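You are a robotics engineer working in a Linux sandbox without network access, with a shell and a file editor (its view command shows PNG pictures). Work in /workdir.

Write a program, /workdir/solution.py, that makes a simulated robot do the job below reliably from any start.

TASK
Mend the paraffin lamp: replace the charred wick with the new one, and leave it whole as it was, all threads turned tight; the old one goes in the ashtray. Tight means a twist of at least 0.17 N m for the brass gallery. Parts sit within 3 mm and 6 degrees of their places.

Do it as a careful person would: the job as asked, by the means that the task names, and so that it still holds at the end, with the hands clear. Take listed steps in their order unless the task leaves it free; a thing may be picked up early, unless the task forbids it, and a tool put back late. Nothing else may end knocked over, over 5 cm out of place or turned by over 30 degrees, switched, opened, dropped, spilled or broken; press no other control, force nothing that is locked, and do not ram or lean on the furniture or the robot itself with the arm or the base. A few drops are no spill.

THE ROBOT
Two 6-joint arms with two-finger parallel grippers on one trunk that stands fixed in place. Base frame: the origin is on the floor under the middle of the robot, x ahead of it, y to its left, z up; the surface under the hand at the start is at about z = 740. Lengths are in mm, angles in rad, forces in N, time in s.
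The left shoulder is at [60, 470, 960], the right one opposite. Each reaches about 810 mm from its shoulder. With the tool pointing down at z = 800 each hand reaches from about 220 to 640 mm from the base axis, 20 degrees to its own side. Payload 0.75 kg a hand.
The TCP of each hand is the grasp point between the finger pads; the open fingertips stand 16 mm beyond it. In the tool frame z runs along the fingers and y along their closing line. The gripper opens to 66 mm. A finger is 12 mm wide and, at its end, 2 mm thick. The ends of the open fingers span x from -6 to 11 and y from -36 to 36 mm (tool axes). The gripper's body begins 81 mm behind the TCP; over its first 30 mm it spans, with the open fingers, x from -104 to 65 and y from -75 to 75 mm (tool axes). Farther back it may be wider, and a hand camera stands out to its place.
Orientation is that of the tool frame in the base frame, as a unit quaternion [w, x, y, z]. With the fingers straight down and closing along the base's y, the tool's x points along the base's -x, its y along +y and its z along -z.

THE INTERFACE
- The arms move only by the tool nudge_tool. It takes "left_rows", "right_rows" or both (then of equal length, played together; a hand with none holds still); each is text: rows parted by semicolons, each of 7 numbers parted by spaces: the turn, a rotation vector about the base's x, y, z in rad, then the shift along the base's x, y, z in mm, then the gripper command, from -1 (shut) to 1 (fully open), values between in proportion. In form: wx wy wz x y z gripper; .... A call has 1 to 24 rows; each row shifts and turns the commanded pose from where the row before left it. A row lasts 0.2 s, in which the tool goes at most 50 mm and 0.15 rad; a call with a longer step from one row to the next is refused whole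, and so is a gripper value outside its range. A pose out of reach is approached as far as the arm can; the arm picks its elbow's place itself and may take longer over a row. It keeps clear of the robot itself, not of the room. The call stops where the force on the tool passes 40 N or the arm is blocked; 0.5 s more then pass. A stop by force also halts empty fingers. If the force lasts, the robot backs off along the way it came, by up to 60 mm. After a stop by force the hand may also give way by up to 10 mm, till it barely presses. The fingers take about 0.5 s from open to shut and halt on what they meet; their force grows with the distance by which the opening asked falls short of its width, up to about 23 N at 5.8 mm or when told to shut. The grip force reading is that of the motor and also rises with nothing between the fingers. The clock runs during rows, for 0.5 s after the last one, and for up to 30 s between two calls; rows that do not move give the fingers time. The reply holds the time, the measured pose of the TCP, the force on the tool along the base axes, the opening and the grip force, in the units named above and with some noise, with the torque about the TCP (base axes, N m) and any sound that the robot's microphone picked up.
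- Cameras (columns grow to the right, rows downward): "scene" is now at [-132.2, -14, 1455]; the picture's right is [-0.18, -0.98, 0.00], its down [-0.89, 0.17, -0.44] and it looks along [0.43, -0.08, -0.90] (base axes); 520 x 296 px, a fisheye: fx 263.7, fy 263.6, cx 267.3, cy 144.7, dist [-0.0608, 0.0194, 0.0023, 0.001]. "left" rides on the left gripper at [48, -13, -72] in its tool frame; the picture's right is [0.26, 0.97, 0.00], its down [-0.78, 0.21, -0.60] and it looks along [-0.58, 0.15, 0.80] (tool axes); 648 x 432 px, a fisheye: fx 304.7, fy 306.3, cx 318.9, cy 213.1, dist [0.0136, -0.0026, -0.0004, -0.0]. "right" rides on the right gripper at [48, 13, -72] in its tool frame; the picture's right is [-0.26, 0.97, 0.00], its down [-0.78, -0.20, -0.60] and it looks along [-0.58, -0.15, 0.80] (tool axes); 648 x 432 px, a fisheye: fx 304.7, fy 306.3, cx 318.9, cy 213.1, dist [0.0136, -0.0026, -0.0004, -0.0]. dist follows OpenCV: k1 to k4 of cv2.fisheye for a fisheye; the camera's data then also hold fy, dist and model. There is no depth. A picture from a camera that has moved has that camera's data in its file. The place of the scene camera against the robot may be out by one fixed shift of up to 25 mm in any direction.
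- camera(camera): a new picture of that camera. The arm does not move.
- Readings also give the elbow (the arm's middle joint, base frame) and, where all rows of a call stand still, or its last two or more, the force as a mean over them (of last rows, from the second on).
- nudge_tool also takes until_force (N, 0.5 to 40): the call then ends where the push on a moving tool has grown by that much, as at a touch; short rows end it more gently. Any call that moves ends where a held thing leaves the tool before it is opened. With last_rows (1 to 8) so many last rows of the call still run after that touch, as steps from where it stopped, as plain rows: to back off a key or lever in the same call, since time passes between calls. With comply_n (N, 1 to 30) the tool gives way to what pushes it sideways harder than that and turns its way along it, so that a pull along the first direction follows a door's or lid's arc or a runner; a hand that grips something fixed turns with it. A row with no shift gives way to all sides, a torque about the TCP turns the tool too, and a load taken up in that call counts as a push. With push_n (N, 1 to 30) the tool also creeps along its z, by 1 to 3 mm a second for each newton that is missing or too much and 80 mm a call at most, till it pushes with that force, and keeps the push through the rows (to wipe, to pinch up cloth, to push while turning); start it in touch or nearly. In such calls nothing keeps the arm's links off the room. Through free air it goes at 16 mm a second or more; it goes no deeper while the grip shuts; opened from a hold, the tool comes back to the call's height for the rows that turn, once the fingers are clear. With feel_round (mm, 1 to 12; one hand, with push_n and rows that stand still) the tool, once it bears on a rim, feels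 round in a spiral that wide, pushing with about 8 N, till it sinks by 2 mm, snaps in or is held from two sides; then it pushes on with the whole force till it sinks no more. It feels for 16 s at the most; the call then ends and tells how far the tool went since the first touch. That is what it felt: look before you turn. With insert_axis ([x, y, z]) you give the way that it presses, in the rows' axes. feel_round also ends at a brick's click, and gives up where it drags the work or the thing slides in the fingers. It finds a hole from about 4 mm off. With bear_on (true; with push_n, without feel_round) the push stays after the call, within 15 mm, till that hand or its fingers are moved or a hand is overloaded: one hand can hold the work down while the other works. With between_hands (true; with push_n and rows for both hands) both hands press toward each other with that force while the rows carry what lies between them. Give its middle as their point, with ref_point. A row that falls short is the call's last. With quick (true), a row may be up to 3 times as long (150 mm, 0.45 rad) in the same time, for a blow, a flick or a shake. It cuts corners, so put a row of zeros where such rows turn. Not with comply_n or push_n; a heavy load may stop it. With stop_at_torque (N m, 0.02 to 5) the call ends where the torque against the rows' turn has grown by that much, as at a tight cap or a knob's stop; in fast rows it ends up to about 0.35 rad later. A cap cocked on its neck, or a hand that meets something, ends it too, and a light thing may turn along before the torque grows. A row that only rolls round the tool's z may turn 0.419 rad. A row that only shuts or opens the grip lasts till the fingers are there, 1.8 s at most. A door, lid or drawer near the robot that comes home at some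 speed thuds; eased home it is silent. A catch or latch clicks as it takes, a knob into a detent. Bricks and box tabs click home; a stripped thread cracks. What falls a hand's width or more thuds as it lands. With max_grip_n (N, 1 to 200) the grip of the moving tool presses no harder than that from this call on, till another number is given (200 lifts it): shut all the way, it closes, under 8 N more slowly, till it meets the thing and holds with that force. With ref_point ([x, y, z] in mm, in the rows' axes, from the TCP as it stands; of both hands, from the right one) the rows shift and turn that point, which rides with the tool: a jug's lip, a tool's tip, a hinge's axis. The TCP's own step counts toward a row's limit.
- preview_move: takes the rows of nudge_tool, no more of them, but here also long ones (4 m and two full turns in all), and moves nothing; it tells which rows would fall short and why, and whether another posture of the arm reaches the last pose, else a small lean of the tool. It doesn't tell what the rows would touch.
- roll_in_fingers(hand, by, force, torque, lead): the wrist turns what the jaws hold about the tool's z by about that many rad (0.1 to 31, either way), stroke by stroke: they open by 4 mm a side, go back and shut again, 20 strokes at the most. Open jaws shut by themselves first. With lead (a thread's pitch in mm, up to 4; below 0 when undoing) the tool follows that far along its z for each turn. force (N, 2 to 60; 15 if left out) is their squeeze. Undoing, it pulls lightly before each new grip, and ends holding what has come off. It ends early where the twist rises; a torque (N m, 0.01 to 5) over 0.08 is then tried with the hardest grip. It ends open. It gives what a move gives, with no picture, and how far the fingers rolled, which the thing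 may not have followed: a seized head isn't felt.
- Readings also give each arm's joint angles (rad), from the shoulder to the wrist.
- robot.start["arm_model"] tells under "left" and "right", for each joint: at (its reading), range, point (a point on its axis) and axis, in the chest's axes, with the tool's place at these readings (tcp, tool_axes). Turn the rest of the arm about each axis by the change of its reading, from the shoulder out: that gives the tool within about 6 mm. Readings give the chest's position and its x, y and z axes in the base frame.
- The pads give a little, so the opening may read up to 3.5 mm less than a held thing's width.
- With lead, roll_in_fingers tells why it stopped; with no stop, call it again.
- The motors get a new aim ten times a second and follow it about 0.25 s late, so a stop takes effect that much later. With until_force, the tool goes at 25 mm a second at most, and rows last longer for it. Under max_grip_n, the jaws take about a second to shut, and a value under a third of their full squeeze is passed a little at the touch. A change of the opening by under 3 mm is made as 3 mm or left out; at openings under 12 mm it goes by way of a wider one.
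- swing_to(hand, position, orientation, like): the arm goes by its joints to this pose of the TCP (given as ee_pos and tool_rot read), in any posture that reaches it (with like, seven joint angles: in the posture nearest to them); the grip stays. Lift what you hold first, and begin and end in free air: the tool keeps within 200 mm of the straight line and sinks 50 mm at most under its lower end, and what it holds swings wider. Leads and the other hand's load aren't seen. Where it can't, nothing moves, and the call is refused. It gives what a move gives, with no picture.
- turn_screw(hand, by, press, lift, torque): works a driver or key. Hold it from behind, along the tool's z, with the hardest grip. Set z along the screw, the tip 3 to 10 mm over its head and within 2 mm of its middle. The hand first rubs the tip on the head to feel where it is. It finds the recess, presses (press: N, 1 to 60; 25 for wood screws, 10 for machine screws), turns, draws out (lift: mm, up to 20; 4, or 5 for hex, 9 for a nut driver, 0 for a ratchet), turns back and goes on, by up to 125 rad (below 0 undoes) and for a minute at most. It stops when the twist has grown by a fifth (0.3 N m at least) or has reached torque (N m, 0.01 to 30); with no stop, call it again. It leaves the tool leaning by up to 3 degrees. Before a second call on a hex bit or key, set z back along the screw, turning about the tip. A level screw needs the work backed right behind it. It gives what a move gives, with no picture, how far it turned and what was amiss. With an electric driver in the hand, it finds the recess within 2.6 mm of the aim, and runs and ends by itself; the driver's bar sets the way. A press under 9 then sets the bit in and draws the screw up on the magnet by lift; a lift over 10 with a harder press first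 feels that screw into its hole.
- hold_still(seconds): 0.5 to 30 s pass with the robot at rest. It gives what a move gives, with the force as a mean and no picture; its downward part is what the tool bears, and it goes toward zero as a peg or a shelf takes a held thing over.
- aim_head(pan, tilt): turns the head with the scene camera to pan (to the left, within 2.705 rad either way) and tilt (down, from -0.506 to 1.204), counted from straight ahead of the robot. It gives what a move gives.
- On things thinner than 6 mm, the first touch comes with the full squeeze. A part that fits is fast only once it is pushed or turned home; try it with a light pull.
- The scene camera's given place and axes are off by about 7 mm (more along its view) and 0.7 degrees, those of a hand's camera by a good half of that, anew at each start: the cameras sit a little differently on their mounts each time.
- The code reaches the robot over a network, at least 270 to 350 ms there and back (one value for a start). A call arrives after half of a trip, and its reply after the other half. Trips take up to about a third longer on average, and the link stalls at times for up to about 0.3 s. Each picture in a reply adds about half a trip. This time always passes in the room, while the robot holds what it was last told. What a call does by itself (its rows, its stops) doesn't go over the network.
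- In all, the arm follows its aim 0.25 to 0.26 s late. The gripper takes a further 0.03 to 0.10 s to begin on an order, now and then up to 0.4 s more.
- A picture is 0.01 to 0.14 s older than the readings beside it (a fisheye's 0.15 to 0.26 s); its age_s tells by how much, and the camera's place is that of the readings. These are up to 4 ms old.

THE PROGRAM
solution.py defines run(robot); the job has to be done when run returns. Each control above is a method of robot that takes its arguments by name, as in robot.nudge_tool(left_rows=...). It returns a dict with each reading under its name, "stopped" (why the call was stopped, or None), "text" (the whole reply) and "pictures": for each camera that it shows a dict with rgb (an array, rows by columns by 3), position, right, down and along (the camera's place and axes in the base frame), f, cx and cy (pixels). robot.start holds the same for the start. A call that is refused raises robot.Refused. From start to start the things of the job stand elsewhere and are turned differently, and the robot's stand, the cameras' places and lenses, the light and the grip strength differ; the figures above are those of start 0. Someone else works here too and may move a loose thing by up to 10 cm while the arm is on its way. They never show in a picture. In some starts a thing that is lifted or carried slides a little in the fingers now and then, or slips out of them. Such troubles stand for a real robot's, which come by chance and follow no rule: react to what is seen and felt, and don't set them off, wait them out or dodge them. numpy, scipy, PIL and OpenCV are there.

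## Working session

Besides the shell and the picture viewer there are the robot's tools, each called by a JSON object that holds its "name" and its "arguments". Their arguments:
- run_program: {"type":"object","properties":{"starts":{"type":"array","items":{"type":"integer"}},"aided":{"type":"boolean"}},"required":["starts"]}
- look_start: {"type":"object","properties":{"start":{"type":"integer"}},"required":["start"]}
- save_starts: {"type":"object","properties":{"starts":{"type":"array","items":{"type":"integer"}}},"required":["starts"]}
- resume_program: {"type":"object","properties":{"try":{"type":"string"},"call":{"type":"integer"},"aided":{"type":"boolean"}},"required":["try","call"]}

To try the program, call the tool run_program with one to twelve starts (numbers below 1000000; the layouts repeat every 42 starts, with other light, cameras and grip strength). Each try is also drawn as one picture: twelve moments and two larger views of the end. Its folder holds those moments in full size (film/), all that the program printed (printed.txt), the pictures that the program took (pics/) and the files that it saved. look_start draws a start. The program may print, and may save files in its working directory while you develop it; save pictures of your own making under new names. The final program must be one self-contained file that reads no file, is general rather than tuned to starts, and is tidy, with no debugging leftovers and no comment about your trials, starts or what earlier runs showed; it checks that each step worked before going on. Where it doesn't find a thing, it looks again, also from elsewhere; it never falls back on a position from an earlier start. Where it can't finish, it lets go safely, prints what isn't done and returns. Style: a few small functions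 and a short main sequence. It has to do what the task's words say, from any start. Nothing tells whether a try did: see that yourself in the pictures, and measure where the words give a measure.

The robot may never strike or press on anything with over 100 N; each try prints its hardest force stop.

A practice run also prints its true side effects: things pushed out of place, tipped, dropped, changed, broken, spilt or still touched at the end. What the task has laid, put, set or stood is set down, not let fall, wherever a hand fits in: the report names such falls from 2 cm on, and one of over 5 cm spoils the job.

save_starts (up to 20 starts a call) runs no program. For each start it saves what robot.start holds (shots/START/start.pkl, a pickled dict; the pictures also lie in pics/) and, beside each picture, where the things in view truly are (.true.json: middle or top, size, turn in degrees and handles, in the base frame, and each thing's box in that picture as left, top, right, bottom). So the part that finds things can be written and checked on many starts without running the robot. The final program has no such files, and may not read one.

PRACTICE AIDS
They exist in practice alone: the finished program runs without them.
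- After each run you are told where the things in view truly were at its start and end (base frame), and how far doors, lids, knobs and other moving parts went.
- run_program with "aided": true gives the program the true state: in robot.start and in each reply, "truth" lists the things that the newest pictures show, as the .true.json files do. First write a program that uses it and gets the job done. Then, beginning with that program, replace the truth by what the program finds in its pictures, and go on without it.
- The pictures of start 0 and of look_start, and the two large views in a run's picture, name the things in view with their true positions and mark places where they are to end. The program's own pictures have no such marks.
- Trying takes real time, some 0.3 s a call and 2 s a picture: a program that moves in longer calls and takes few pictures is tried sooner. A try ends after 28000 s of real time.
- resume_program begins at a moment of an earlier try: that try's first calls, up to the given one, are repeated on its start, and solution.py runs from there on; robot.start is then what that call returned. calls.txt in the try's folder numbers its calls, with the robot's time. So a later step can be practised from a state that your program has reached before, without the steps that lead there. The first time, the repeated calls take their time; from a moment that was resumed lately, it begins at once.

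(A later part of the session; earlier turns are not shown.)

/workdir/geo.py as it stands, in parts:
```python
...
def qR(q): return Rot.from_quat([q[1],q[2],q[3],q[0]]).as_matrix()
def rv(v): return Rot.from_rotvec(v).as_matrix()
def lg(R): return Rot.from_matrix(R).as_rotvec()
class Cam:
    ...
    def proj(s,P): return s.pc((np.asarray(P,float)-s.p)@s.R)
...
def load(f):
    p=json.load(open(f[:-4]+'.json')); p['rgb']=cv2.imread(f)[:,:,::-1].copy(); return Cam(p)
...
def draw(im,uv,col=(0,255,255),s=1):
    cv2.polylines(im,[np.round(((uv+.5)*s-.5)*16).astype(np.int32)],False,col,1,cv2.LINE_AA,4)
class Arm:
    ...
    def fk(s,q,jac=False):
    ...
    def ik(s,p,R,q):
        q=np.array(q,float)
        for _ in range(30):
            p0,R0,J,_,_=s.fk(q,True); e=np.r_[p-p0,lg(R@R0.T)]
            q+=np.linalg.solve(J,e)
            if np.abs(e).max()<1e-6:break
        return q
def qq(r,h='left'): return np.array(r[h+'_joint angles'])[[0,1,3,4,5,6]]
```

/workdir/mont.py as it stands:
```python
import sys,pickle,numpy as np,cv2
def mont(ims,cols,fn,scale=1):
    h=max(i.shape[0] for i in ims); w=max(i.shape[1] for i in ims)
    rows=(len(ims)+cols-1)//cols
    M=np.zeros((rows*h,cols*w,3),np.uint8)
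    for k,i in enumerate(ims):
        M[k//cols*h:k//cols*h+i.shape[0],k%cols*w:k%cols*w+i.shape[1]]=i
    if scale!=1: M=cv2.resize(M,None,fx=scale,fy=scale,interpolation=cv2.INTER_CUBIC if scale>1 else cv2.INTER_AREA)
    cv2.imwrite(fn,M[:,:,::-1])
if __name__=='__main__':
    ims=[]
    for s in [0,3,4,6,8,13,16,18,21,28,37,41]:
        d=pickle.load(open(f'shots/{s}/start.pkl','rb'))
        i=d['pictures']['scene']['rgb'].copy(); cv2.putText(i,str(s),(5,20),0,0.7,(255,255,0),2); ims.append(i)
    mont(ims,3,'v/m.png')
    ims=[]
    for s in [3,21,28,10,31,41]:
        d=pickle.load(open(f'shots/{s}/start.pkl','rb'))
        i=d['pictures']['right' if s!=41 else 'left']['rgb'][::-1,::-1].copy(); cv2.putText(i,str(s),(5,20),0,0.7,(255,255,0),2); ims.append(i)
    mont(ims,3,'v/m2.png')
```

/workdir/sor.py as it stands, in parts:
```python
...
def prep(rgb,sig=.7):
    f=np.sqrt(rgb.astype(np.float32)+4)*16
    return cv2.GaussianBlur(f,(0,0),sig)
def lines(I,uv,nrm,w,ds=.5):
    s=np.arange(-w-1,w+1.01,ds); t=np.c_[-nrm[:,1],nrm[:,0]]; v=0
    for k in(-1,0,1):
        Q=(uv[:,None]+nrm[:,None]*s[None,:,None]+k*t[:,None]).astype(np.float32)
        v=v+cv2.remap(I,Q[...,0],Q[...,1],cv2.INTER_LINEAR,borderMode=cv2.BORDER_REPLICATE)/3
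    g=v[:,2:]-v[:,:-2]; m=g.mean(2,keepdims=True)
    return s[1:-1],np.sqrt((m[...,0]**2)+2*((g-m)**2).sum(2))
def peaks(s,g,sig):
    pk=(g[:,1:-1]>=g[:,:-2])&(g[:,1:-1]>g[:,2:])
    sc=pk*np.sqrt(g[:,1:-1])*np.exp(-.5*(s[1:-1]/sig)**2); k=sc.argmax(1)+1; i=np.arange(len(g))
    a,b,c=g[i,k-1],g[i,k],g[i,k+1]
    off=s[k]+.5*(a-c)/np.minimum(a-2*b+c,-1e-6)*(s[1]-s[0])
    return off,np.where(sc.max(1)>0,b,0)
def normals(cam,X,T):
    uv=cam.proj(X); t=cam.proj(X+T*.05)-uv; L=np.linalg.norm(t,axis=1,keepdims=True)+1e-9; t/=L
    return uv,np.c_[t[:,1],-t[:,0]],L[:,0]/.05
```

{"name": "run_program", "arguments": {"starts": [5,0], "aided": true}}

```text
start 5: the program ran to its end; ended at 75 s after 44 calls; force stops 0; side effects: none; picture: runs/007_start5/film.png
truly, at the start (base frame, mm): wick middle [269.0, -44.0, 769.0], turned -33.0 degrees; glass chimney middle [420.0, 130.0, 903.0], turned -90.0 degrees; opal shade middle [420.0, 130.0, 915.0], turned -90.0 degrees; brass gallery middle [420.0, 130.0, 843.0], turned -90.0 degrees; dish top [330.0, -130.0, 753.0], turned -90.0 degrees; ashtray middle [330.0, -130.0, 758.0], turned -90.0 degrees; lamp font middle [420.0, 130.0, 795.0], turned -90.0 degrees; lamp board middle [400.0, 130.0, 756.0], turned -90.0 degrees
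truly, at the end (base frame, mm): wick middle [269.0, -44.0, 769.0], turned -33.0 degrees; burner cone middle [420.0, 130.0, 854.0], turned -90.0 degrees; glass chimney middle [420.0, 130.0, 903.0], turned -90.0 degrees; opal shade middle [420.0, 130.0, 915.0], turned -90.0 degrees; brass gallery middle [420.0, 130.0, 843.0], turned -90.0 degrees; dish top [330.0, -130.0, 753.0], turned -90.0 degrees; lamp font middle [420.0, 130.0, 795.0], turned -90.0 degrees; ashtray middle [330.0, -130.0, 758.0], turned -90.0 degrees; lamp board middle [400.0, 130.0, 756.0], turned -90.0 degrees
 left t 14.1 p [326.4 331.3 863.5] z [0.002, -0.4, -0.916] yaw 89.3 F [0.7, -0.2, 2.9] T [0.05, 0.01, -0.16] w 66.0 gf 0.0 stop None []
 left t 16.7 p [326.6 331.  863.5] z [0.002, -0.404, -0.915] yaw 89.6 F [1.3, -1.1, 2.5] T [0.05, -0.01, -0.17] w 53.0 gf 0.0 stop None []
 left t 19.5 p [326.7 331.6 863.5] z [0.003, -0.404, -0.915] yaw 90.1 F [-0.3, -1.7, 2.5] T [0.07, -0.05, 0.11] w 40.0 gf 0.0 stop None []
 left t 22.2 p [326.3 332.7 862.9] z [0.003, -0.401, -0.916] yaw 90.0 F [-1.1, 1.8, 2.1] T [-0.09, 0.01, -0.07] w 26.0 gf 0.1 stop None []
 left t 24.9 p [326.2 332.8 862.8] z [0.001, -0.4, -0.917] yaw 89.9 F [0.4, 0.8, 3.3] T [0.06, 0.08, -0.01] w 13.0 gf 0.1 stop None []
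 left t 27.6 p [326.1 332.8 862.7] z [0.001, -0.4, -0.917] yaw 89.9 F [0.7, 0.1, 1.3] T [0.01, 0.07, 0.02] w 0.0 gf 25.7 stop None []
 left t 30.5 p [326.  332.8 862.5] z [0.001, -0.4, -0.917] yaw 89.9 F [-0.7, 0.5, 1.1] T [-0.03, 0.06, 0.01] w 66.0 gf 0.0 stop None []
 right t 33.1 p [ 328.7 -264.9  901.6] z [-0.022, -0.251, -0.968] yaw 89.6 F [0.4, 0.6, 1.3] T [-0.02, 0.01, -0.09] w 66.0 gf 0.1 stop None []
 right t 35.8 p [ 328.5 -265.4  902.1] z [-0.021, -0.254, -0.967] yaw 90.1 F [-3.0, -2.5, 1.0] T [0.1, 0.02, 0.04] w 53.0 gf 0.0 stop None []
 right t 38.4 p [ 328.8 -264.7  901.7] z [-0.023, -0.253, -0.967] yaw 90.0 F [-0.6, -0.3, 0.5] T [-0.01, -0.07, 0.04] w 40.0 gf 0.1 stop None []
 right t 40.9 p [ 329.2 -265.1  901.7] z [-0.021, -0.254, -0.967] yaw 90.0 F [-0.4, -1.3, 0.4] T [0.11, 0.03, 0.05] w 26.0 gf 0.1 stop None []
 right t 43.4 p [ 329.  -264.8  901.6] z [-0.021, -0.251, -0.968] yaw 90.0 F [-0.1, -0.5, 0.0] T [-0.1, 0.01, 0.02] w 13.0 gf 0.1 stop None []
 right t 46.1 p [ 328.9 -264.5  901.4] z [-0.022, -0.251, -0.968] yaw 89.9 F [0.9, 2.0, 0.8] T [-0.12, 0.0, -0.03] w 0.0 gf 25.8 stop None []
 right t 49.1 p [ 327.7 -264.8  901.7] z [-0.026, -0.253, -0.967] yaw 90.0 F [-3.4, -3.8, -0.4] T [0.06, -0.16, 0.0] w 66.0 gf 0.1 stop None []
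 left t 63.6 p [ 258.4   58.7 1021. ] z [0.02, 0.008, -1.0] yaw -0.6 F [-3.2, 9.1, -3.4] T [-0.1, 0.01, -0.1] w 66.0 gf 0.0 stop None []
 right t 63.6 p [ 260.  -128.6 1038.2] z [0.115, 0.821, -0.559] yaw 79.2 F [-0.6, 1.7, 3.2] T [-0.07, -0.04, -0.12] w 66.0 gf 0.1 stop None []

start 0: the program ran to its end; ended at 76 s after 44 calls; force stops 0; side effects: none; picture: runs/007_start0/film.png
truly, at the start (base frame, mm): wick middle [300.0, 82.0, 769.0], turned 95.0 degrees; glass chimney middle [420.0, 130.0, 903.0], turned -90.0 degrees; opal shade middle [420.0, 130.0, 915.0], turned -90.0 degrees; brass gallery middle [420.0, 130.0, 843.0], turned -90.0 degrees; dish top [330.0, -130.0, 753.0], turned -90.0 degrees; ashtray middle [330.0, -130.0, 758.0], turned -90.0 degrees; lamp font middle [420.0, 130.0, 795.0], turned -90.0 degrees; lamp board middle [400.0, 130.0, 756.0], turned -90.0 degrees
truly, at the end (base frame, mm): wick middle [300.0, 82.0, 769.0], turned 95.0 degrees; burner cone middle [420.0, 130.0, 854.0], turned -90.0 degrees; glass chimney middle [420.0, 130.0, 903.0], turned -90.0 degrees; opal shade middle [420.0, 130.0, 915.0], turned -90.0 degrees; brass gallery middle [420.0, 130.0, 843.0], turned -90.0 degrees; dish top [330.0, -130.0, 753.0], turned -90.0 degrees; lamp font middle [420.0, 130.0, 795.0], turned -90.0 degrees; ashtray middle [330.0, -130.0, 758.0], turned -90.0 degrees; lamp board middle [400.0, 130.0, 756.0], turned -90.0 degrees
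 left t 14.5 p [326.2 330.1 863.2] z [0.008, -0.397, -0.918] yaw 89.3 F [0.6, 0.0, 3.1] T [0.04, 0.03, -0.22] w 66.1 gf 0.0 stop None []
 left t 17.3 p [326.7 330.4 862.8] z [0.01, -0.403, -0.915] yaw 90.0 F [2.7, 0.1, 1.4] T [-0.06, 0.13, 0.02] w 52.9 gf 0.0 stop None []
 left t 20.0 p [326.3 330.6 862.5] z [0.01, -0.403, -0.915] yaw 90.0 F [2.1, -1.1, 2.0] T [-0.06, 0.11, 0.04] w 40.0 gf 0.0 stop None []
 left t 22.6 p [326.  331.  862.2] z [0.011, -0.399, -0.917] yaw 89.9 F [1.2, -0.2, 0.2] T [-0.04, -0.04, 0.06] w 26.0 gf 0.1 stop None []
 left t 25.4 p [325.8 331.2 861.9] z [0.01, -0.397, -0.918] yaw 90.0 F [1.2, 0.1, 0.6] T [-0.05, -0.06, 0.05] w 12.9 gf 0.1 stop None []
 left t 28.1 p [325.2 330.6 862. ] z [0.008, -0.401, -0.916] yaw 89.9 F [-1.2, -1.4, 1.9] T [0.12, -0.07, 0.08] w 0.0 gf 18.0 stop None []
 left t 31.1 p [325.1 331.1 861.7] z [0.009, -0.399, -0.917] yaw 90.0 F [-1.1, 1.0, 1.2] T [-0.05, 0.03, -0.1] w 65.8 gf 0.1 stop None []
 right t 33.6 p [ 329.7 -262.5  902. ] z [-0.021, -0.252, -0.967] yaw 89.6 F [0.8, -0.3, 0.6] T [0.02, 0.04, -0.13] w 66.1 gf 0.2 stop None []
 right t 36.5 p [ 329.4 -262.7  902. ] z [-0.022, -0.254, -0.967] yaw 89.6 F [-1.7, -2.6, -0.5] T [0.13, -0.02, -0.12] w 52.9 gf 0.1 stop None []
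 right t 39.2 p [ 329.4 -262.9  901.9] z [-0.024, -0.255, -0.967] yaw 89.7 F [-0.5, -1.9, -0.1] T [0.15, -0.05, -0.12] w 40.0 gf 0.1 stop None []
 right t 41.8 p [ 329.8 -262.5  901.7] z [-0.022, -0.254, -0.967] yaw 89.9 F [0.9, 2.3, 0.1] T [-0.08, 0.01, -0.05] w 26.0 gf 0.0 stop None []
 right t 44.5 p [ 329.3 -262.9  901.8] z [-0.026, -0.255, -0.967] yaw 89.9 F [-2.1, -3.3, 0.9] T [0.08, -0.05, 0.04] w 12.9 gf 0.0 stop None []
 right t 47.1 p [ 329.3 -262.5  901.7] z [-0.023, -0.252, -0.967] yaw 89.9 F [0.3, -0.1, 1.6] T [-0.09, -0.02, -0.05] w 0.0 gf 18.3 stop None []
 right t 50.1 p [ 329.1 -262.4  901.6] z [-0.025, -0.254, -0.967] yaw 89.8 F [-0.8, 0.1, 0.0] T [-0.1, -0.02, 0.01] w 66.1 gf 0.1 stop None []
 left t 64.8 p [ 260.7   61.2 1022.3] z [0.018, 0.008, -1.0] yaw -0.6 F [-3.4, 9.8, -3.9] T [-0.11, 0.03, -0.14] w 65.8 gf 0.1 stop None []
 right t 64.8 p [ 257.  -125.4 1038.9] z [0.11, 0.821, -0.56] yaw 79.8 F [-0.2, 1.4, 4.7] T [-0.07, 0.06, 0.08] w 66.1 gf 0.1 stop None []
```

```bash
cd /workdir; cat > t3.py <<'E'
from geo import *
from mont import mont
st,pics=pickle.load(open('runs/007_start5/d.pkl','rb'))
st0,pics0=pickle.load(open('runs/007_start0/d.pkl','rb'))
g=lambda p:(255*(p[2]['rgb'][::-1,::-1]/255)**.6).astype(np.uint8)
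ims=[g(pics[0]),g(pics[3]),g(pics[5]),g(pics0[0]),g(pics[14]),g(pics[16])]
mont(ims,3,'v/a.png',1)
E
python3 t3.py
```

```text
(no output)
```

View /workdir/v/a.png

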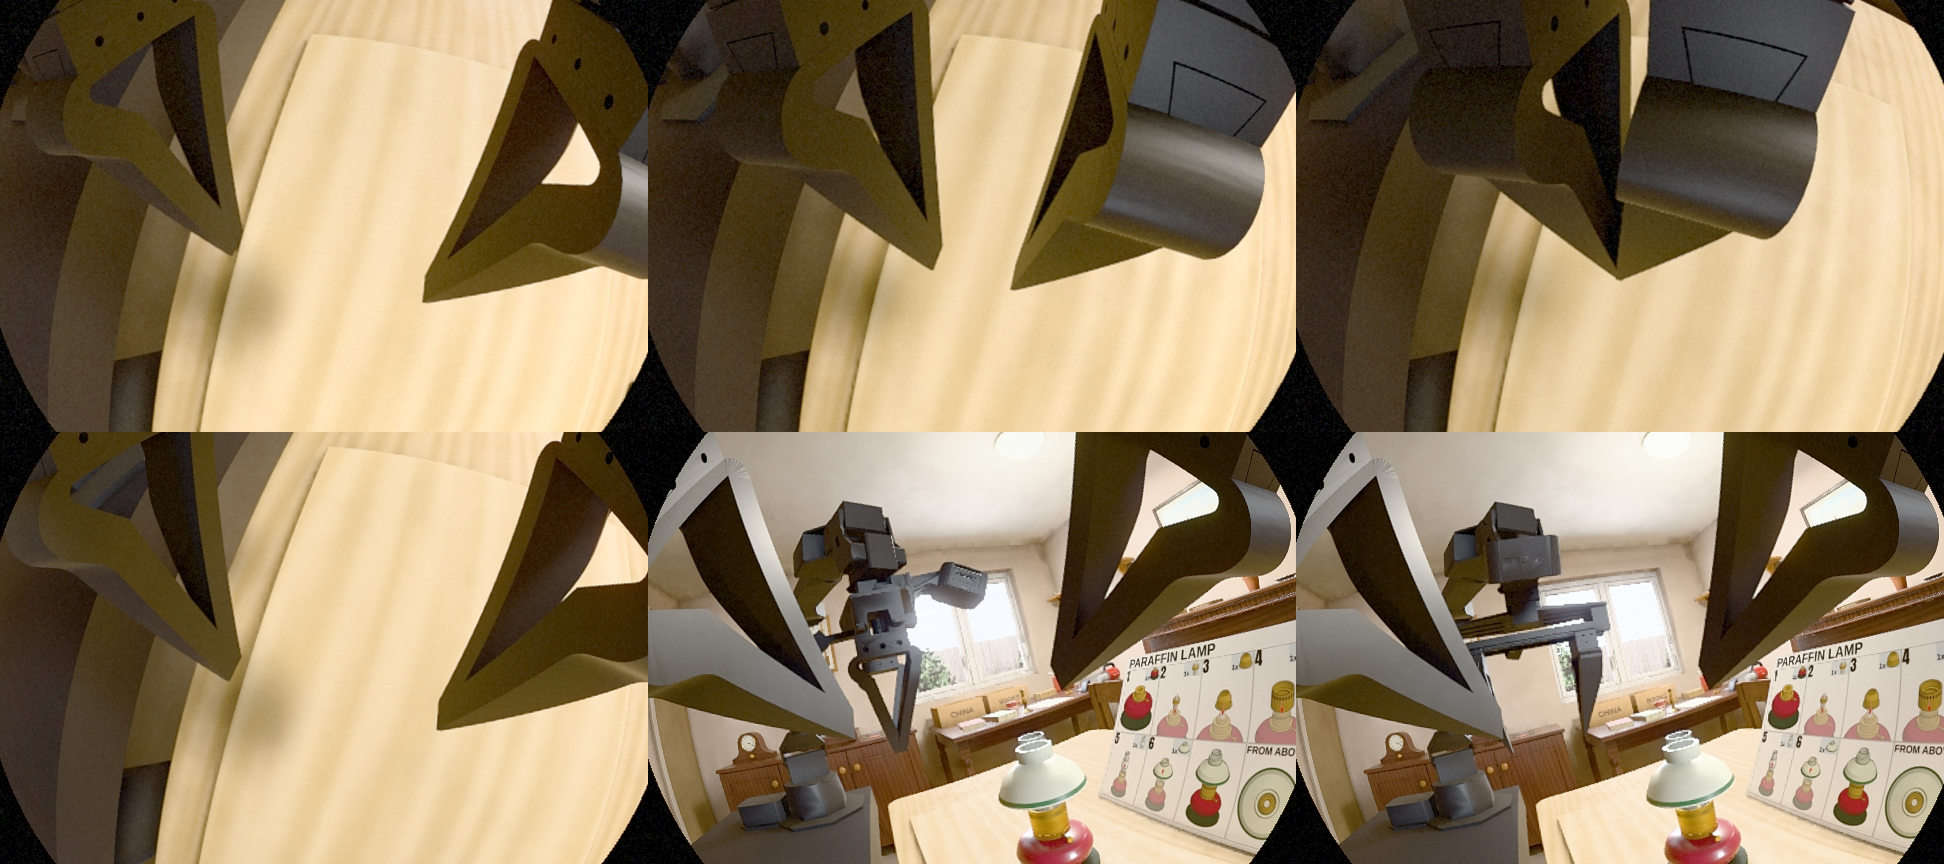

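```bash
cd /workdir; cat > t7.py <<'E'
from geo import *
from mont import mont
st,pics=pickle.load(open('runs/007_start5/d.pkl','rb'))
cp=np.array([48.2,-12.8,-72.6])+[.4,.4,-1.7]
def toolcam(p,h='left'):
    c=Cam(dict(p,right=[.2555,.9668,0],down=[-.7757,.2055,-.597],along=[-.577,.152,.802])); c.p=cp; return c
ims=[]
for k,sg in((0,1),(0,-1),(2,1),(1,-1)):
    h,r,p=pics[k]; c=toolcam(p); w=r['left_grip_width']; s=8
    xx,zz=np.meshgrid(np.arange(-35,35,1/s),np.arange(-70,25,1/s)); uv=c.proj(np.stack([xx,0*xx+sg*w/2,zz],-1)).astype(np.float32)
    im=cv2.remap((255*(c.rgb/255)**.5).astype(np.uint8),uv[...,0],uv[...,1],cv2.INTER_CUBIC)
    for x in range(-30,35,10): cv2.line(im,((x+35)*s,0),((x+35)*s,999),(0,255,255) if x else (255,0,0),1); cv2.putText(im,str(x),((x+35)*s,15),0,.5,(255,255,255))
    for z in range(-60,25,10): cv2.line(im,(0,(z+70)*s),(999,(z+70)*s),(0,255,255) if z else (255,0,0),1); cv2.putText(im,str(z),(0,(z+70)*s),0,.5,(255,255,255))
    ims.append(im)
mont(ims,4,'v/a.png',.85)
E
python3 t7.py
```

```text
(no output)
```

View /workdir/v/a.png

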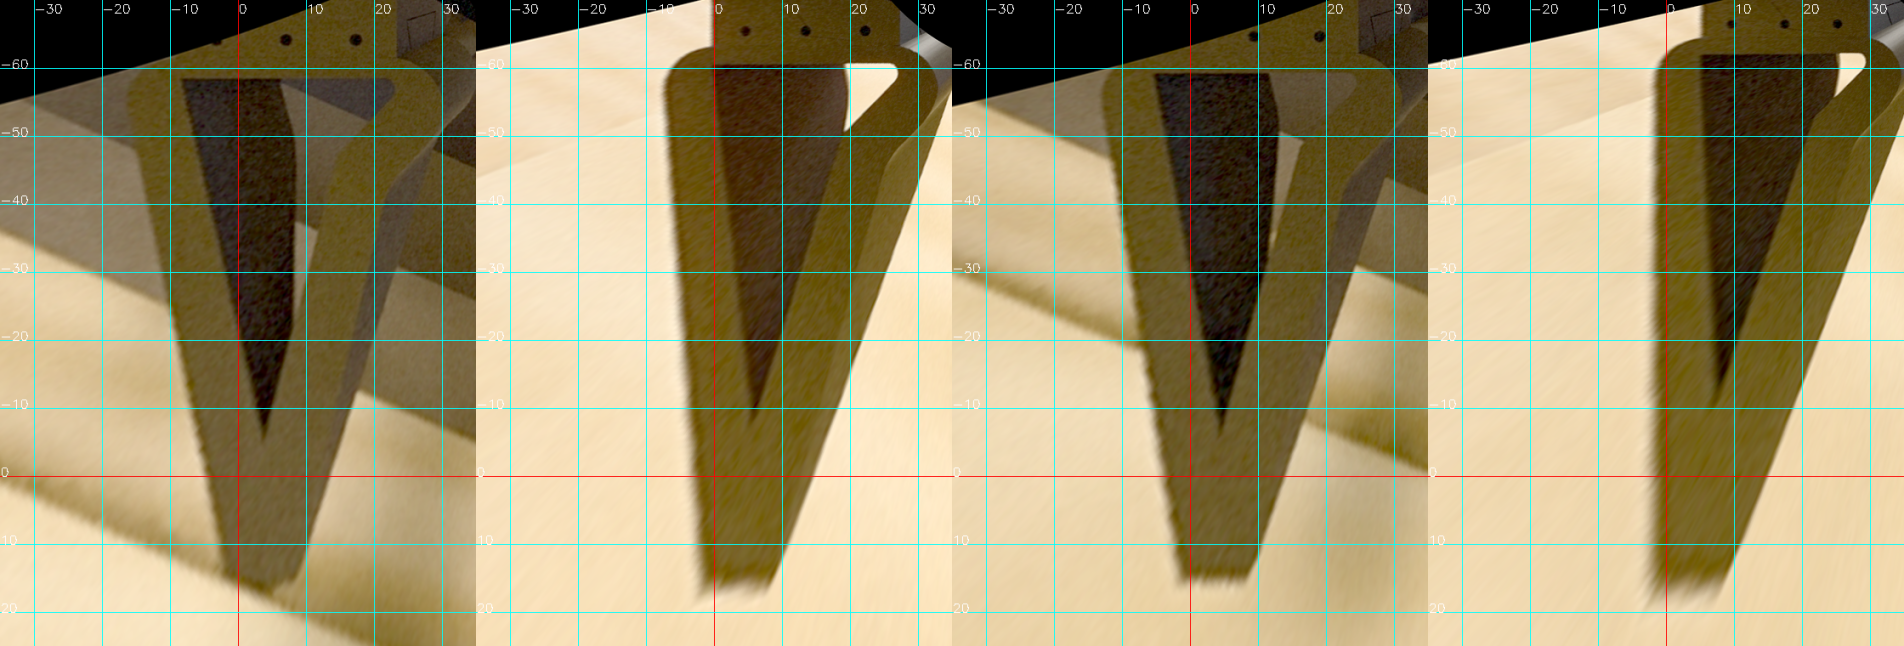

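```bash
cd /workdir; cat > t8.py <<'E'
from sor import *
from mont import mont
NOM={'left':(np.array([48.2,-13,-72.4]),dict(right=[.2555,.9668,0],down=[-.7757,.2055,-.597],along=[-.577,.152,.802])),
     'right':(np.array([48.2,13,-72.4]),dict(right=[-.2555,.9668,0],down=[-.7757,-.2055,-.597],along=[-.577,-.152,.802]))}
obs=[];groups=[]
def add(name,h,lst,dp):
    groups.append([name,h,NOM[h][0]+dp,Cam(dict(lst[0][1],**NOM[h][1])).R])
    for w,p in lst: obs.append((len(groups)-1,w,Cam(p),prep(p['rgb'])))
for s,dp in((5,[.5,.4,-1.8]),(0,[-2,2.5,7])):
    st,pics=pickle.load(open(f'runs/007_start{s}/d.pkl','rb'))
    for h in('left','right'): add(s,h,[(r[h+'_grip_width'],p) for hh,r,p in pics if hh==h and r[h+'_grip_width']>20],np.array(dp)*(h=='left'))
st,out,pics=pickle.load(open('runs/006_start12/d.pkl','rb')); add(12,'left',[(66,p) for r,p in pics[:6]],np.array([-6.7,4.9,5.2]))
V=np.array([[-20,3,-52],[-2,0,15.5],[8.5,0,15.5],[8.5,1.5,15.5],[22,17,-33.]]); V0=V.copy()
EDG=[(0,1,22),(1,2,3),(3,4,22)]
n=len(groups); acc=np.zeros(15+6*n); pri=np.r_[[3,3,.01],[3,1,.01],[3,1,.01],[3,1,.01],[3,5,.01],[3,3,3,.01,.01,.01]*n]
for w in [12,12,10,8,8,6,6,5,4,4,3,3,2,2,2,1.5,1.5,1,1,1,1]:
    H=np.diag(1/pri**2); g=-acc/pri**2; res=[]
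    for gi,wd,c,I in obs:
        c.p,c.R=groups[gi][2:]
        for sg in(-1,1):
            M=np.array([1,sg,1]); W=(V+[0,wd/2,0])*M
            for a,b,m in EDG:
                t=np.linspace(.1,.9,m)[:,None]; X=W[a]*(1-t)+W[b]*t; T=np.tile((W[b]-W[a])/np.linalg.norm(W[b]-W[a]),(m,1))
                uv,nr,L=normals(c,X,T); d,amp=peaks(*lines(I,uv,nr,2*w),w)
                G=np.stack([((c.proj(X+e*.01)-uv)*nr).sum(1)/.01 for e in np.eye(3)],1)
                J=np.zeros((m,len(acc))); J[:,3*a:3*a+3]=G*M*(1-t); J[:,3*b:3*b+3]=G*M*t; k=15+6*gi; J[:,k:k+3]=-G; J[:,k+3:k+6]=-np.cross(X-c.p,G)
                wt=np.clip(amp/25,0,1)**2/(1+(d/(w*.5))**2)**2/(.5*w)**2
                H+=J.T@(J*wt[:,None]); g+=J.T@(wt*d); res+=list(np.abs(d[amp>20]))
    x=np.linalg.solve(H,g); acc+=x; V+=x[:15].reshape(5,3)
    for i,G in enumerate(groups): k=15+6*i; G[2]=G[2]+x[k:k+3]; G[3]=rv(x[k+3:k+6])@G[3]
print(np.median(res),V)
for i,G in enumerate(groups): print(G[0],G[1],G[2]-NOM[G[1]][0],np.degrees(acc[18+6*i:21+6*i]))
ims=[]
for k in (0,3,5,10,15,20):
    gi,wd,c,I=obs[k]; c.p,c.R=groups[gi][2:]; im=(255*(c.rgb/255)**.6).astype(np.uint8)
    for sg in(-1,1):
        W=(V+[0,wd/2,0])*[1,sg,1]
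        for a,b,m in EDG: draw(im,c.proj(np.linspace(W[a],W[b],20)))
    ims.append(im[::-1,::-1])
mont(ims,3,'v/a.png',.9)
E
python3 t8.py
```

```text
0.10013910010457039 [[-26.18   6.89 -52.  ]
 [ -1.38   0.02  15.5 ]
 [  8.49   0.09  15.5 ]
 [  8.24   1.98  15.5 ]
 [ 17.86  23.34 -33.  ]]
5 left [ 0.41  0.4  -2.35] [ 0.02  0.12 -0.13]
5 right [ 4.34 -6.62 -5.63] [-0.23 -0.38 -2.1 ]
0 left [-1.34  2.19  5.85] [-0.34  0.26 -0.01]
0 right [ 5.56  4.41 -2.53] [0.07 0.44 0.32]
12 left [-7.18  5.18  3.45] [-0.24 -0.4   0.17]
```

View /workdir/v/a.png

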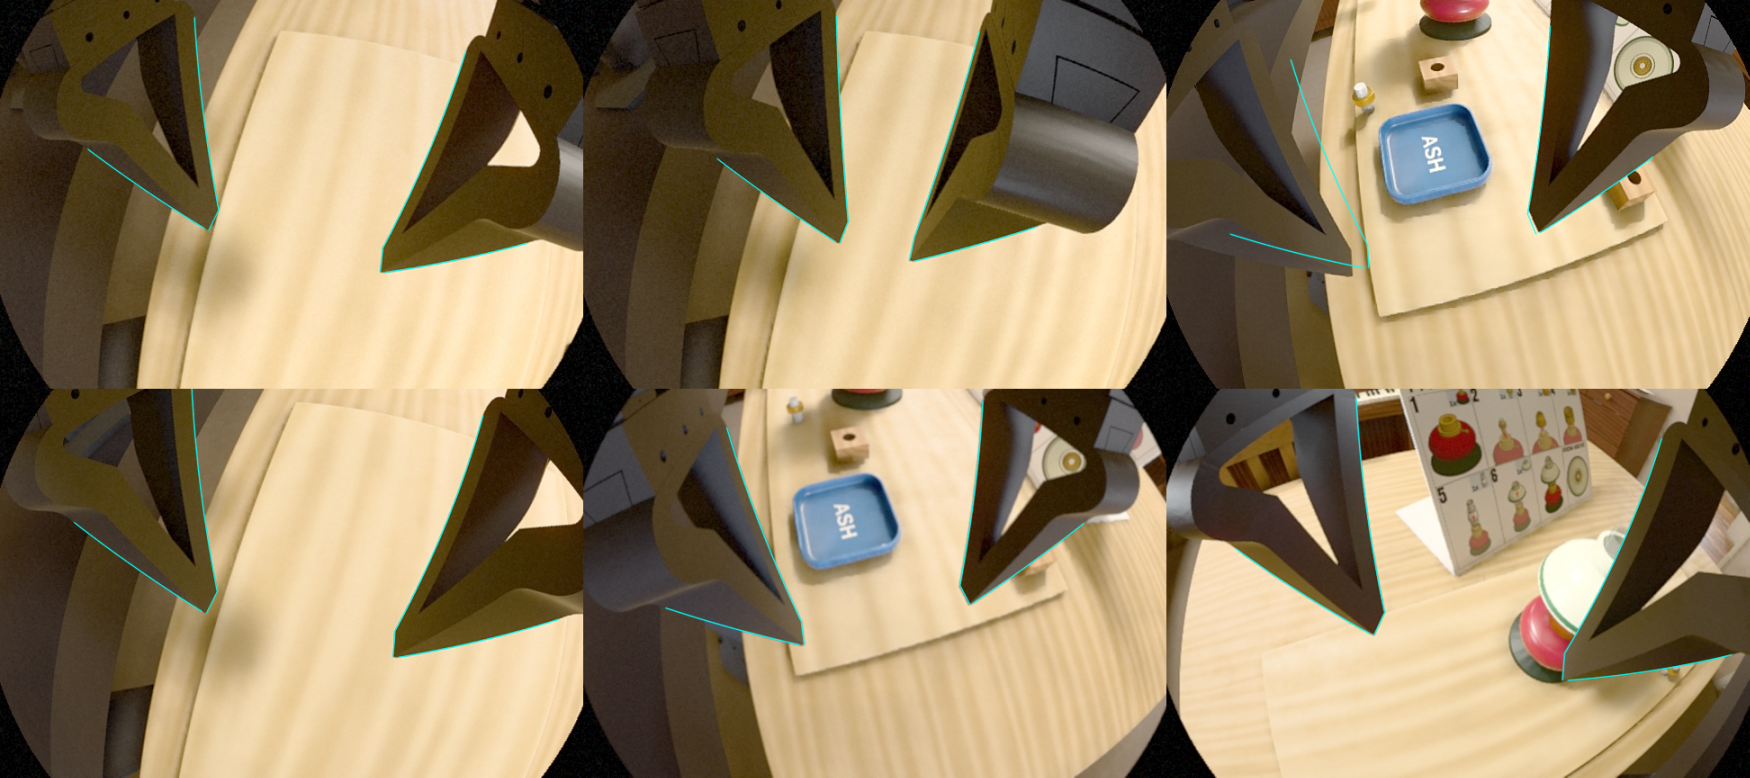

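```bash
cd /workdir; cat > t9.py <<'E'
from geo import *
for run in ['runs/006_start0','runs/006_start5','runs/006_start12']:
    st,out,pics=pickle.load(open(run+'/d.pkl','rb'))
    A=Arm(st['arm_model']['left']); U=[];T=[];Q=[];QC=[]
    for tag,cp,cR,r in out:
        q=qq(r); p,R,J,_,_=A.fk(q,True); qc=A.ik(cp,cR,q); J=J.copy(); J[:3]/=1000
        U.append(qc-q); T.append(J.T@np.r_[r['left_ft_force'],r['left_torque']]); Q.append(q); QC.append(qc)
    U=np.array(U)*1000;T=np.array(T);Q=np.array(Q)*1000;QC=np.array(QC)*1000
    print(run, 'start F',st['left_ft_force'])
    for j in range(6):
        s=slice(2,105); a=np.polyfit(U[s,j],T[s,j],1); e=T[s,j]-np.polyval(a,U[s,j])
        dq=np.diff(Q[:,j],prepend=Q[0,j]); up=dq>2.5; dn=dq<-2.5; sm=np.arange(len(dq))<105
        f=lambda m:(np.round(np.mean(T[m,j]),2),np.round(np.std(T[m,j]),2),int(m.sum())) if m.any() else None
        print(j,'K %.1f zero at %.1f res %.2f'%(a[0]*1000,-a[1]/a[0],e.std()),'up',*map(str,f(up&sm) or ()),'dn',*map(str,f(dn&sm) or ()),'| big up',*map(str,f(up&~sm)),'dn',*map(str,f(dn&~sm)))
    if run.endswith('t0'): print(np.c_[QC-QC[2],Q-Q[2],T][2:42][:,[0,6,12,1,7,13,2,8,14,4,10,16]].round(1))
E
python3 t9.py
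```

```text
runs/006_start0 start F [0.3, 0.1, 0.8]
0 K -55.7 zero at 8.3 res 0.19 up -0.21 0.16 19 dn 0.28 0.18 20 | big up -0.1 0.31 9 dn 0.14 0.18 7
1 K -6.8 zero at 35.9 res 0.69 up 0.3 0.79 20 dn 0.07 0.2 12 | big up 0.12 1.06 14 dn 0.26 0.69 8
2 K -293.2 zero at -5.6 res 0.94 up -2.7 0.59 25 dn 2.89 0.96 23 | big up -2.29 0.84 11 dn 2.96 0.89 12
3 K 27.7 zero at -17.6 res 0.22 up 0.09 0.16 11 dn -0.06 0.16 8 | big up 0.16 0.19 9 dn -0.08 0.12 11
4 K 128.8 zero at -11.5 res 1.26 up 0.7 1.06 30 dn -0.81 1.03 29 | big up 1.23 1.33 12 dn -0.64 1.64 12
5 K -19.4 zero at 18.5 res 0.04 up -0.14 0.02 19 dn 0.11 0.05 27 | big up -0.09 0.08 13 dn 0.13 0.04 11
[[  0.    0.    0.3   0.    0.   -0.4   0.    0.    0.9   0.    0.    0.8]
 [ -2.3  -2.    0.8   5.2   5.    0.5  -7.5   0.    3.    2.3  -1.    1.7]
 [ -4.6  -5.    0.2  10.4  11.    0.6 -15.1  -4.    3.4   4.7  -1.    1.9]
 [ -6.9  -7.    0.3  15.6  18.    0.7 -22.7 -13.    3.1   7.1   0.    1.6]
 [ -9.1  -9.    0.5  20.8  23.    0.5 -30.3 -21.    3.    9.5   4.    1.6]
 [ -6.9  -9.   -0.1  15.6  23.   -0.3 -22.7 -23.   -0.3   7.1   4.    0. ]
 [ -4.6  -9.   -0.   10.4  23.   -1.2 -15.1 -21.   -2.5   4.7   0.   -1. ]
 [ -2.3  -9.   -0.2   5.2  23.   -0.2  -7.5 -13.   -2.6   2.3  -3.   -1.5]
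 [ -0.   -9.   -0.6  -0.   23.    0.1  -0.   -6.   -3.1   0.   -5.   -2. ]
 [  2.3  -9.   -0.7  -5.2  19.   -0.1   7.5   3.   -3.4  -2.3  -8.   -2.2]
 [  4.7  -7.   -0.5 -10.3  12.    0.4  14.9  10.   -2.7  -4.6  -8.   -1.9]
 [  7.1  -5.   -0.6 -15.5   5.    0.1  22.3  19.   -3.1  -6.8 -12.   -2. ]
 [  9.5  -2.   -0.4 -20.6   2.   -0.3  29.7  24.   -3.4  -9.  -14.   -2. ]
 [ 11.9   0.    0.  -25.8  -5.    0.3  37.   33.   -3.  -11.2 -15.   -2. ]
 [ 14.4   4.    0.1 -30.9  -8.    0.2  44.3  40.   -3.1 -13.4 -21.   -2. ]
 [ 11.9   4.   -0.1 -25.8  -8.    0.4  37.   41.   -1.6 -11.2 -21.   -1.2]
 [  9.5   4.    0.2 -20.6  -8.    1.3  29.7  41.    1.3  -9.  -17.    0.1]
 [  7.1   2.    0.1 -15.5  -8.    1.2  22.3  36.    2.8  -6.8 -17.    1.2]
 [  4.7   2.    0.1 -10.3  -8.    0.6  14.9  29.    2.9  -4.6 -14.    1.5]
 [  2.3   2.    0.2  -5.2  -7.    0.6   7.5  22.    3.3  -2.3 -12.    1.8]
 [ -2.4  -2.    0.1  -7.7  -5.    0.6  11.2  20.    2.5  -3.4 -12.    1.3]
 [ -7.1  -7.    0.2 -10.3  -5.    0.1  14.8  20.    0.9  -4.6 -12.    0.6]
 [-11.9 -12.    0.2 -12.8  -5.    0.3  18.5  20.    1.4  -5.7 -12.    0.7]
 [-16.7 -17.    0.4 -15.3  -5.   -0.2  22.   20.   -0.1  -6.7 -12.    0.1]
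 [-21.5 -21.    0.4 -17.8  -5.   -0.5  25.6  20.   -1.2  -7.8 -12.   -0.5]
 [-16.7 -21.    0.1 -15.3  -5.   -0.   22.   20.   -0.2  -6.7 -12.   -0.1]
 [-11.9 -21.   -0.4 -12.8  -5.   -0.2  18.5  20.    0.1  -5.7 -12.    0.2]
 [ -7.1 -17.   -0.5 -10.3  -5.    0.1  14.8  20.    0.9  -4.6 -12.    0.6]
 [ -2.4 -12.   -0.   -7.7  -5.    0.3  11.2  20.    1.4  -3.4 -12.    0.7]
 [  2.3  -9.   -0.3  -5.2  -5.    0.7   7.5  20.    2.6  -2.3 -12.    1.4]
 [  7.   -3.    0.   -2.6  -3.    0.4   3.7  19.    2.9  -1.1 -12.    1.7]
 [ 11.7   2.   -0.    0.    0.    0.8  -0.1  15.    3.5   0.  -12.    1.8]
 [ 16.4   5.   -0.    2.7   2.    0.5  -3.9  10.    3.3   1.2  -8.    1.9]
 [ 21.    9.   -0.3   5.4   4.    0.8  -7.8   8.    3.3   2.4  -7.    1.7]
 [ 25.6  14.   -0.3   8.1   7.    0.9 -11.7   1.    3.6   3.6  -3.    1.9]
 [ 21.   14.    0.1   5.4   7.    0.1  -7.8   1.    2.    2.4  -3.    1.3]
 [ 16.4  14.    0.3   2.7   7.    0.5  -3.9   1.    1.3   1.2  -3.    0.7]
 [ 11.7  10.    0.6   0.    7.   -0.3  -0.1   1.   -0.8   0.   -5.   -0.3]
 [  7.    7.    0.2  -2.6   7.   -0.6   3.7   1.   -1.4  -1.1  -5.   -0.6]
 [  2.3   2.    0.5  -5.2   7.   -0.6   7.5   5.   -2.4  -2.3  -7.   -1.2]]
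runs/006_start5 start F [0.7, -0.5, -0.9]
0 K -53.2 zero at 7.2 res 0.20 up -0.28 0.15 19 dn 0.22 0.15 20 | big up -0.07 0.25 9 dn 0.16 0.3 9
1 K 6.3 zero at -30.7 res 0.70 up 0.21 0.9 23 dn 0.07 0.57 14 | big up 0.19 1.11 13 dn 0.06 0.68 9
2 K -295.9 zero at -6.5 res 1.08 up -2.79 0.51 21 dn 3.04 0.73 23 | big up -2.33 0.86 11 dn 3.06 0.81 12
3 K 4.5 zero at -18.7 res 0.22 up 0.09 0.17 11 dn -0.05 0.11 8 | big up 0.24 0.11 7 dn -0.09 0.12 10
4 K 145.9 zero at -7.8 res 1.25 up 0.59 1.19 29 dn -0.59 1.03 26 | big up 1.32 1.21 12 dn -0.64 1.58 12
5 K -18.1 zero at 16.1 res 0.05 up -0.13 0.03 19 dn 0.12 0.04 28 | big up -0.09 0.07 12 dn 0.11 0.03 11
runs/006_start12 start F [-0.1, -0.6, -0.2]
0 K -47.7 zero at 10.1 res 0.21 up -0.2 0.18 18 dn 0.27 0.22 24 | big up -0.19 0.27 8 dn -0.13 0.24 9
1 K -1.8 zero at 138.0 res 0.75 up 0.37 0.82 25 dn 0.14 0.55 12 | big up 0.32 1.18 14 dn 0.22 0.76 9
2 K -285.3 zero at -6.6 res 0.97 up -2.62 1.02 24 dn 3.16 0.81 22 | big up -2.43 0.88 11 dn 3.32 0.8 12
3 K -0.8 zero at -20.3 res 0.21 up 0.14 0.2 10 dn 0.03 0.09 8 | big up 0.08 0.18 10 dn -0.16 0.1 9
4 K 128.5 zero at -6.6 res 1.32 up 0.67 1.18 27 dn -0.44 1.05 29 | big up 1.42 1.27 12 dn -0.76 1.65 12
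5 K -11.5 zero at 16.0 res 0.08 up -0.14 0.03 17 dn 0.1 0.06 28 | big up -0.1 0.05 12 dn 0.11 0.03 11
```

```bash
cd /workdir; cat > t9.py <<'E'
from geo import *
for run in ['runs/006_start0','runs/006_start12']:
    st,out,pics=pickle.load(open(run+'/d.pkl','rb'))
    A=Arm(st['arm_model']['left']); U=[];F=[];JJ=[]
    for tag,cp,cR,r in out:
        q=qq(r); p,R,J,_,_=A.fk(q,True); qc=A.ik(cp,cR,q); J=J.copy(); J[:3]/=1000
        U.append(qc-q); F.append(np.r_[r['left_ft_force'],r['left_torque']]); JJ.append(J)
    U=np.array(U)[2:105];F=np.array(F)[2:105];J=np.mean(JJ[2:105],0)
    X=np.c_[U,np.ones(len(U))]; B=np.linalg.lstsq(X,F,rcond=None)[0]; print('F=B u\n',B.T,'\nres',(F-X@B).std(0))
    print('J\n',J); print('J^T B\n',J.T@B.T[:,:6]); print('pinv(Jp^T)\n',np.linalg.pinv(J[:3].T))
E
python3 t9.py | head -56
```

```text
F=B u
 [[ 241.61 -399.3   533.01  190.2   174.53  -41.27    7.71]
 [  92.93  210.88 -241.26  -13.15  -78.73   60.04   -4.59]
 [ -14.98  246.89  266.37    3.45   78.08   12.04    1.67]
 [   1.61    1.05    4.95   14.66   -4.62    0.1     0.25]
 [   6.57   -0.35    5.87   -8.34  -15.13   -3.1    -0.27]
 [  -5.99   -2.51   -3.39  -12.86   -4.28  -17.35    0.08]] 
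res [1.4  0.94 0.6  0.04 0.05 0.03]
J
 [[-0.17 -0.05 -0.3  -0.08 -0.18  0.  ]
 [-0.33  0.03  0.15 -0.16  0.09 -0.  ]
 [ 0.   -0.37 -0.26  0.    0.   -0.  ]
 [ 0.    0.45  0.45 -0.78  0.45  0.02]
 [ 0.    0.89  0.89  0.4   0.89  0.  ]
 [-1.    0.    0.    0.47 -0.01  1.  ]]
J^T B
 [[ -66.52    1.12   -8.13  -15.51    0.42    4.49]
 [   2.05  -65.9  -126.52  -12.36  -56.02   -3.49]
 [ -48.76   90.36 -261.58  -61.69 -101.26   16.03]
 [ -35.48   -3.39   -6.53  -33.93   -5.61  -15.78]
 [ -28.23   91.32 -108.09  -35.86  -53.4    10.27]
 [  -5.92   -2.51   -3.23  -12.51   -4.42  -17.35]]
pinv(Jp^T)
 [[-0.99  1.21 -1.78 -0.46 -1.76  0.  ]
 [-1.94 -0.63  0.92 -0.93  0.9  -0.  ]
 [-0.   -2.53 -0.19  0.    1.07 -0.  ]]
F=B u
 [[  33.66 -335.61  656.1    77.99  546.18    2.38   10.03]
 [ 161.41  165.41 -338.9    74.15 -252.39   36.49   -5.22]
 [  27.85  256.74  256.33   21.76   38.65  -38.09    1.35]
 [  -1.53    0.13    2.85   12.66   -3.45    0.34    0.28]
 [   5.42    2.16    6.03    0.66  -11.37   -3.71   -0.02]
 [ -10.99   -0.48   -0.96  -23.42   -7.28  -10.36   -0.2 ]] 
res [1.37 0.87 0.68 0.05 0.06 0.05]
J
 [[-0.17 -0.05 -0.3  -0.08 -0.18  0.  ]
 [-0.33  0.03  0.15 -0.16  0.09  0.  ]
 [ 0.   -0.38 -0.26  0.    0.   -0.  ]
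 [ 0.    0.45  0.45 -0.79  0.45  0.02]
 [ 0.    0.89  0.89  0.4   0.89  0.01]
 [-1.    0.   -0.    0.47 -0.01  1.  ]]
J^T B
 [[ -48.63    3.16    0.89  -14.74   -2.69   -2.21]
 [  -3.84  -72.79 -132.21   -3.93  -60.93   11.97]
 [  11.54   62.55 -312.52  -11.67 -227.09   11.72]
 [ -30.02    1.45    2.15  -38.62   -8.35  -12.71]
 [  12.76   77.38 -140.03   -0.72 -131.56   -0.31]
 [ -10.98   -0.47   -0.86  -23.18   -7.39  -10.37]]
pinv(Jp^T)
 [[-0.99  1.23 -1.78 -0.45 -1.76  0.  ]
 [-1.94 -0.64  0.92 -0.92  0.9  -0.  ]
 [-0.   -2.52 -0.19  0.    1.06 -0.  ]]
```

```bash
cd /workdir; cat > t9.py <<'E'
from geo import *
for run in ['runs/006_start0','runs/006_start5','runs/006_start12']:
    st,out,pics=pickle.load(open(run+'/d.pkl','rb'))
    A=Arm(st['arm_model']['left']); U=[];T=[];Q=[]
    def tq(r):
        p,R,J,ax,pt=A.fk(qq(r),True); return np.r_[np.cross(ax[:3],pt[4]-pt[:3])/1000@r['left_ft_force'],ax[3:]@r['left_torque']]
    p0=np.array(st['left_ee_pos']);R0=qR(st['left_tool_rot'])
    # try different initial commands
    best=[]
    from scipy.optimize import least_squares
    T=np.array([tq(r) for _,_,_,r in out]); Q=np.array([qq(r) for _,_,_,r in out])
    def us(x): return np.array([A.ik(cp+x[:3],cR@rv(x[3:6]),q)-q for (tag,cp,cR,r),q in zip(out,Q)])
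    U0=us(np.zeros(6)); D=np.array([(us(np.eye(6)[i]*1e-3)-U0)/1e-3 for i in range(6)])
    f=lambda x:((U0+np.tensordot(x[:6],D,1)+T*x[6:12])*1000).ravel()
    s=least_squares(f,np.r_[np.zeros(6),np.ones(6)*.01]); U=(U0+np.tensordot(s.x[:6],D,1))*1000
    print(run,'init off',s.x[:3],np.degrees(s.x[3:6]),'start tilt',np.degrees(lg(R0.T@np.diag([-1,1,-1]))),'K',1/s.x[6:],'res',s.fun.reshape(-1,6).std(0),s.fun.reshape(-1,6).mean(0))
    for j in range(6):
        dq=np.diff(Q[:,j],prepend=Q[0,j])*1000; up=dq>2.5; dn=dq<-2.5; sm=np.arange(len(dq))<105
        f=lambda m:'%.1f+-%.1f'%(np.mean(U[m,j]),np.std(U[m,j]))
        print('  ',j,'up',f(up&sm),'dn',f(dn&sm),'| big up',f(up&~sm),'dn',f(dn&~sm))
E
python3 t9.py
```

```text
runs/006_start0 init off [-1.73  0.88  1.33] [0.94 0.09 0.1 ] start tilt [ 0.8  -0.8  -0.23] K [107.52 163.42 150.03  61.07  61.57  26.49] res [3.24 4.23 3.49 4.05 3.42 3.54] [ 0.17 -3.26 -3.03 -0.08 -2.49  0.  ]
   0 up 5.1+-1.4 dn -4.7+-2.0 | big up 0.3+-5.1 dn 1.5+-1.7
   1 up 5.6+-1.4 dn -15.7+-1.5 | big up -0.3+-5.1 dn -17.1+-12.2
   2 up 3.3+-2.2 dn -12.6+-2.5 | big up 4.7+-4.6 dn -7.3+-6.2
   3 up 1.4+-2.4 dn -3.9+-1.7 | big up -4.4+-6.4 dn 4.1+-8.9
   4 up -0.1+-2.1 dn -4.6+-2.9 | big up -3.2+-5.5 dn -2.5+-5.8
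   5 up 6.7+-1.1 dn -5.3+-2.7 | big up 0.1+-5.6 dn -1.3+-5.3
runs/006_start5 init off [-1.32  0.82  1.48] [ 0.82 -0.1   0.04] start tilt [ 0.69 -0.92 -0.11] K [117.85 164.35 160.27  97.76 116.23  26.2 ] res [3.46 4.11 4.71 3.77 4.55 4.15] [-0.23 -3.47 -3.17 -0.47 -2.72  0.  ]
   0 up 4.1+-1.9 dn -5.0+-2.1 | big up 0.8+-5.6 dn 1.9+-5.8
   1 up 3.5+-1.9 dn -14.2+-1.7 | big up -0.5+-6.4 dn -13.6+-11.5
   2 up 4.1+-3.3 dn -12.0+-3.4 | big up 4.4+-7.1 dn -11.0+-8.4
   3 up 1.6+-2.6 dn -2.2+-2.8 | big up -8.3+-5.1 dn 5.5+-6.0
   4 up 0.3+-3.1 dn -2.9+-3.3 | big up -0.8+-9.1 dn -4.3+-5.8
   5 up 6.2+-2.1 dn -5.3+-3.2 | big up 1.5+-5.6 dn 0.6+-8.5
runs/006_start12 init off [-0.97  0.58  2.21] [ 0.87 -0.27 -0.04] start tilt [ 0.69 -1.03 -0.23] K [110.53 163.68 151.14  75.8   60.87  23.73] res [3.14 4.41 4.64 3.27 4.12 4.96] [ 0.57 -3.35 -3.11 -0.17 -2.18  0.  ]
   0 up 5.7+-1.0 dn -5.0+-1.3 | big up 2.0+-4.8 dn 1.0+-5.1
   1 up 6.1+-2.5 dn -14.8+-1.0 | big up -1.9+-5.6 dn -16.1+-11.9
   2 up 3.3+-3.4 dn -14.0+-4.6 | big up 7.1+-5.7 dn -5.6+-6.0
   3 up 2.5+-2.6 dn -3.1+-1.7 | big up -2.9+-5.5 dn 5.7+-5.6
   4 up -0.0+-2.6 dn -4.6+-2.4 | big up -5.6+-6.3 dn -6.3+-4.8
   5 up 6.8+-4.4 dn -5.4+-5.0 | big up 4.3+-6.0 dn -1.5+-4.2
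```

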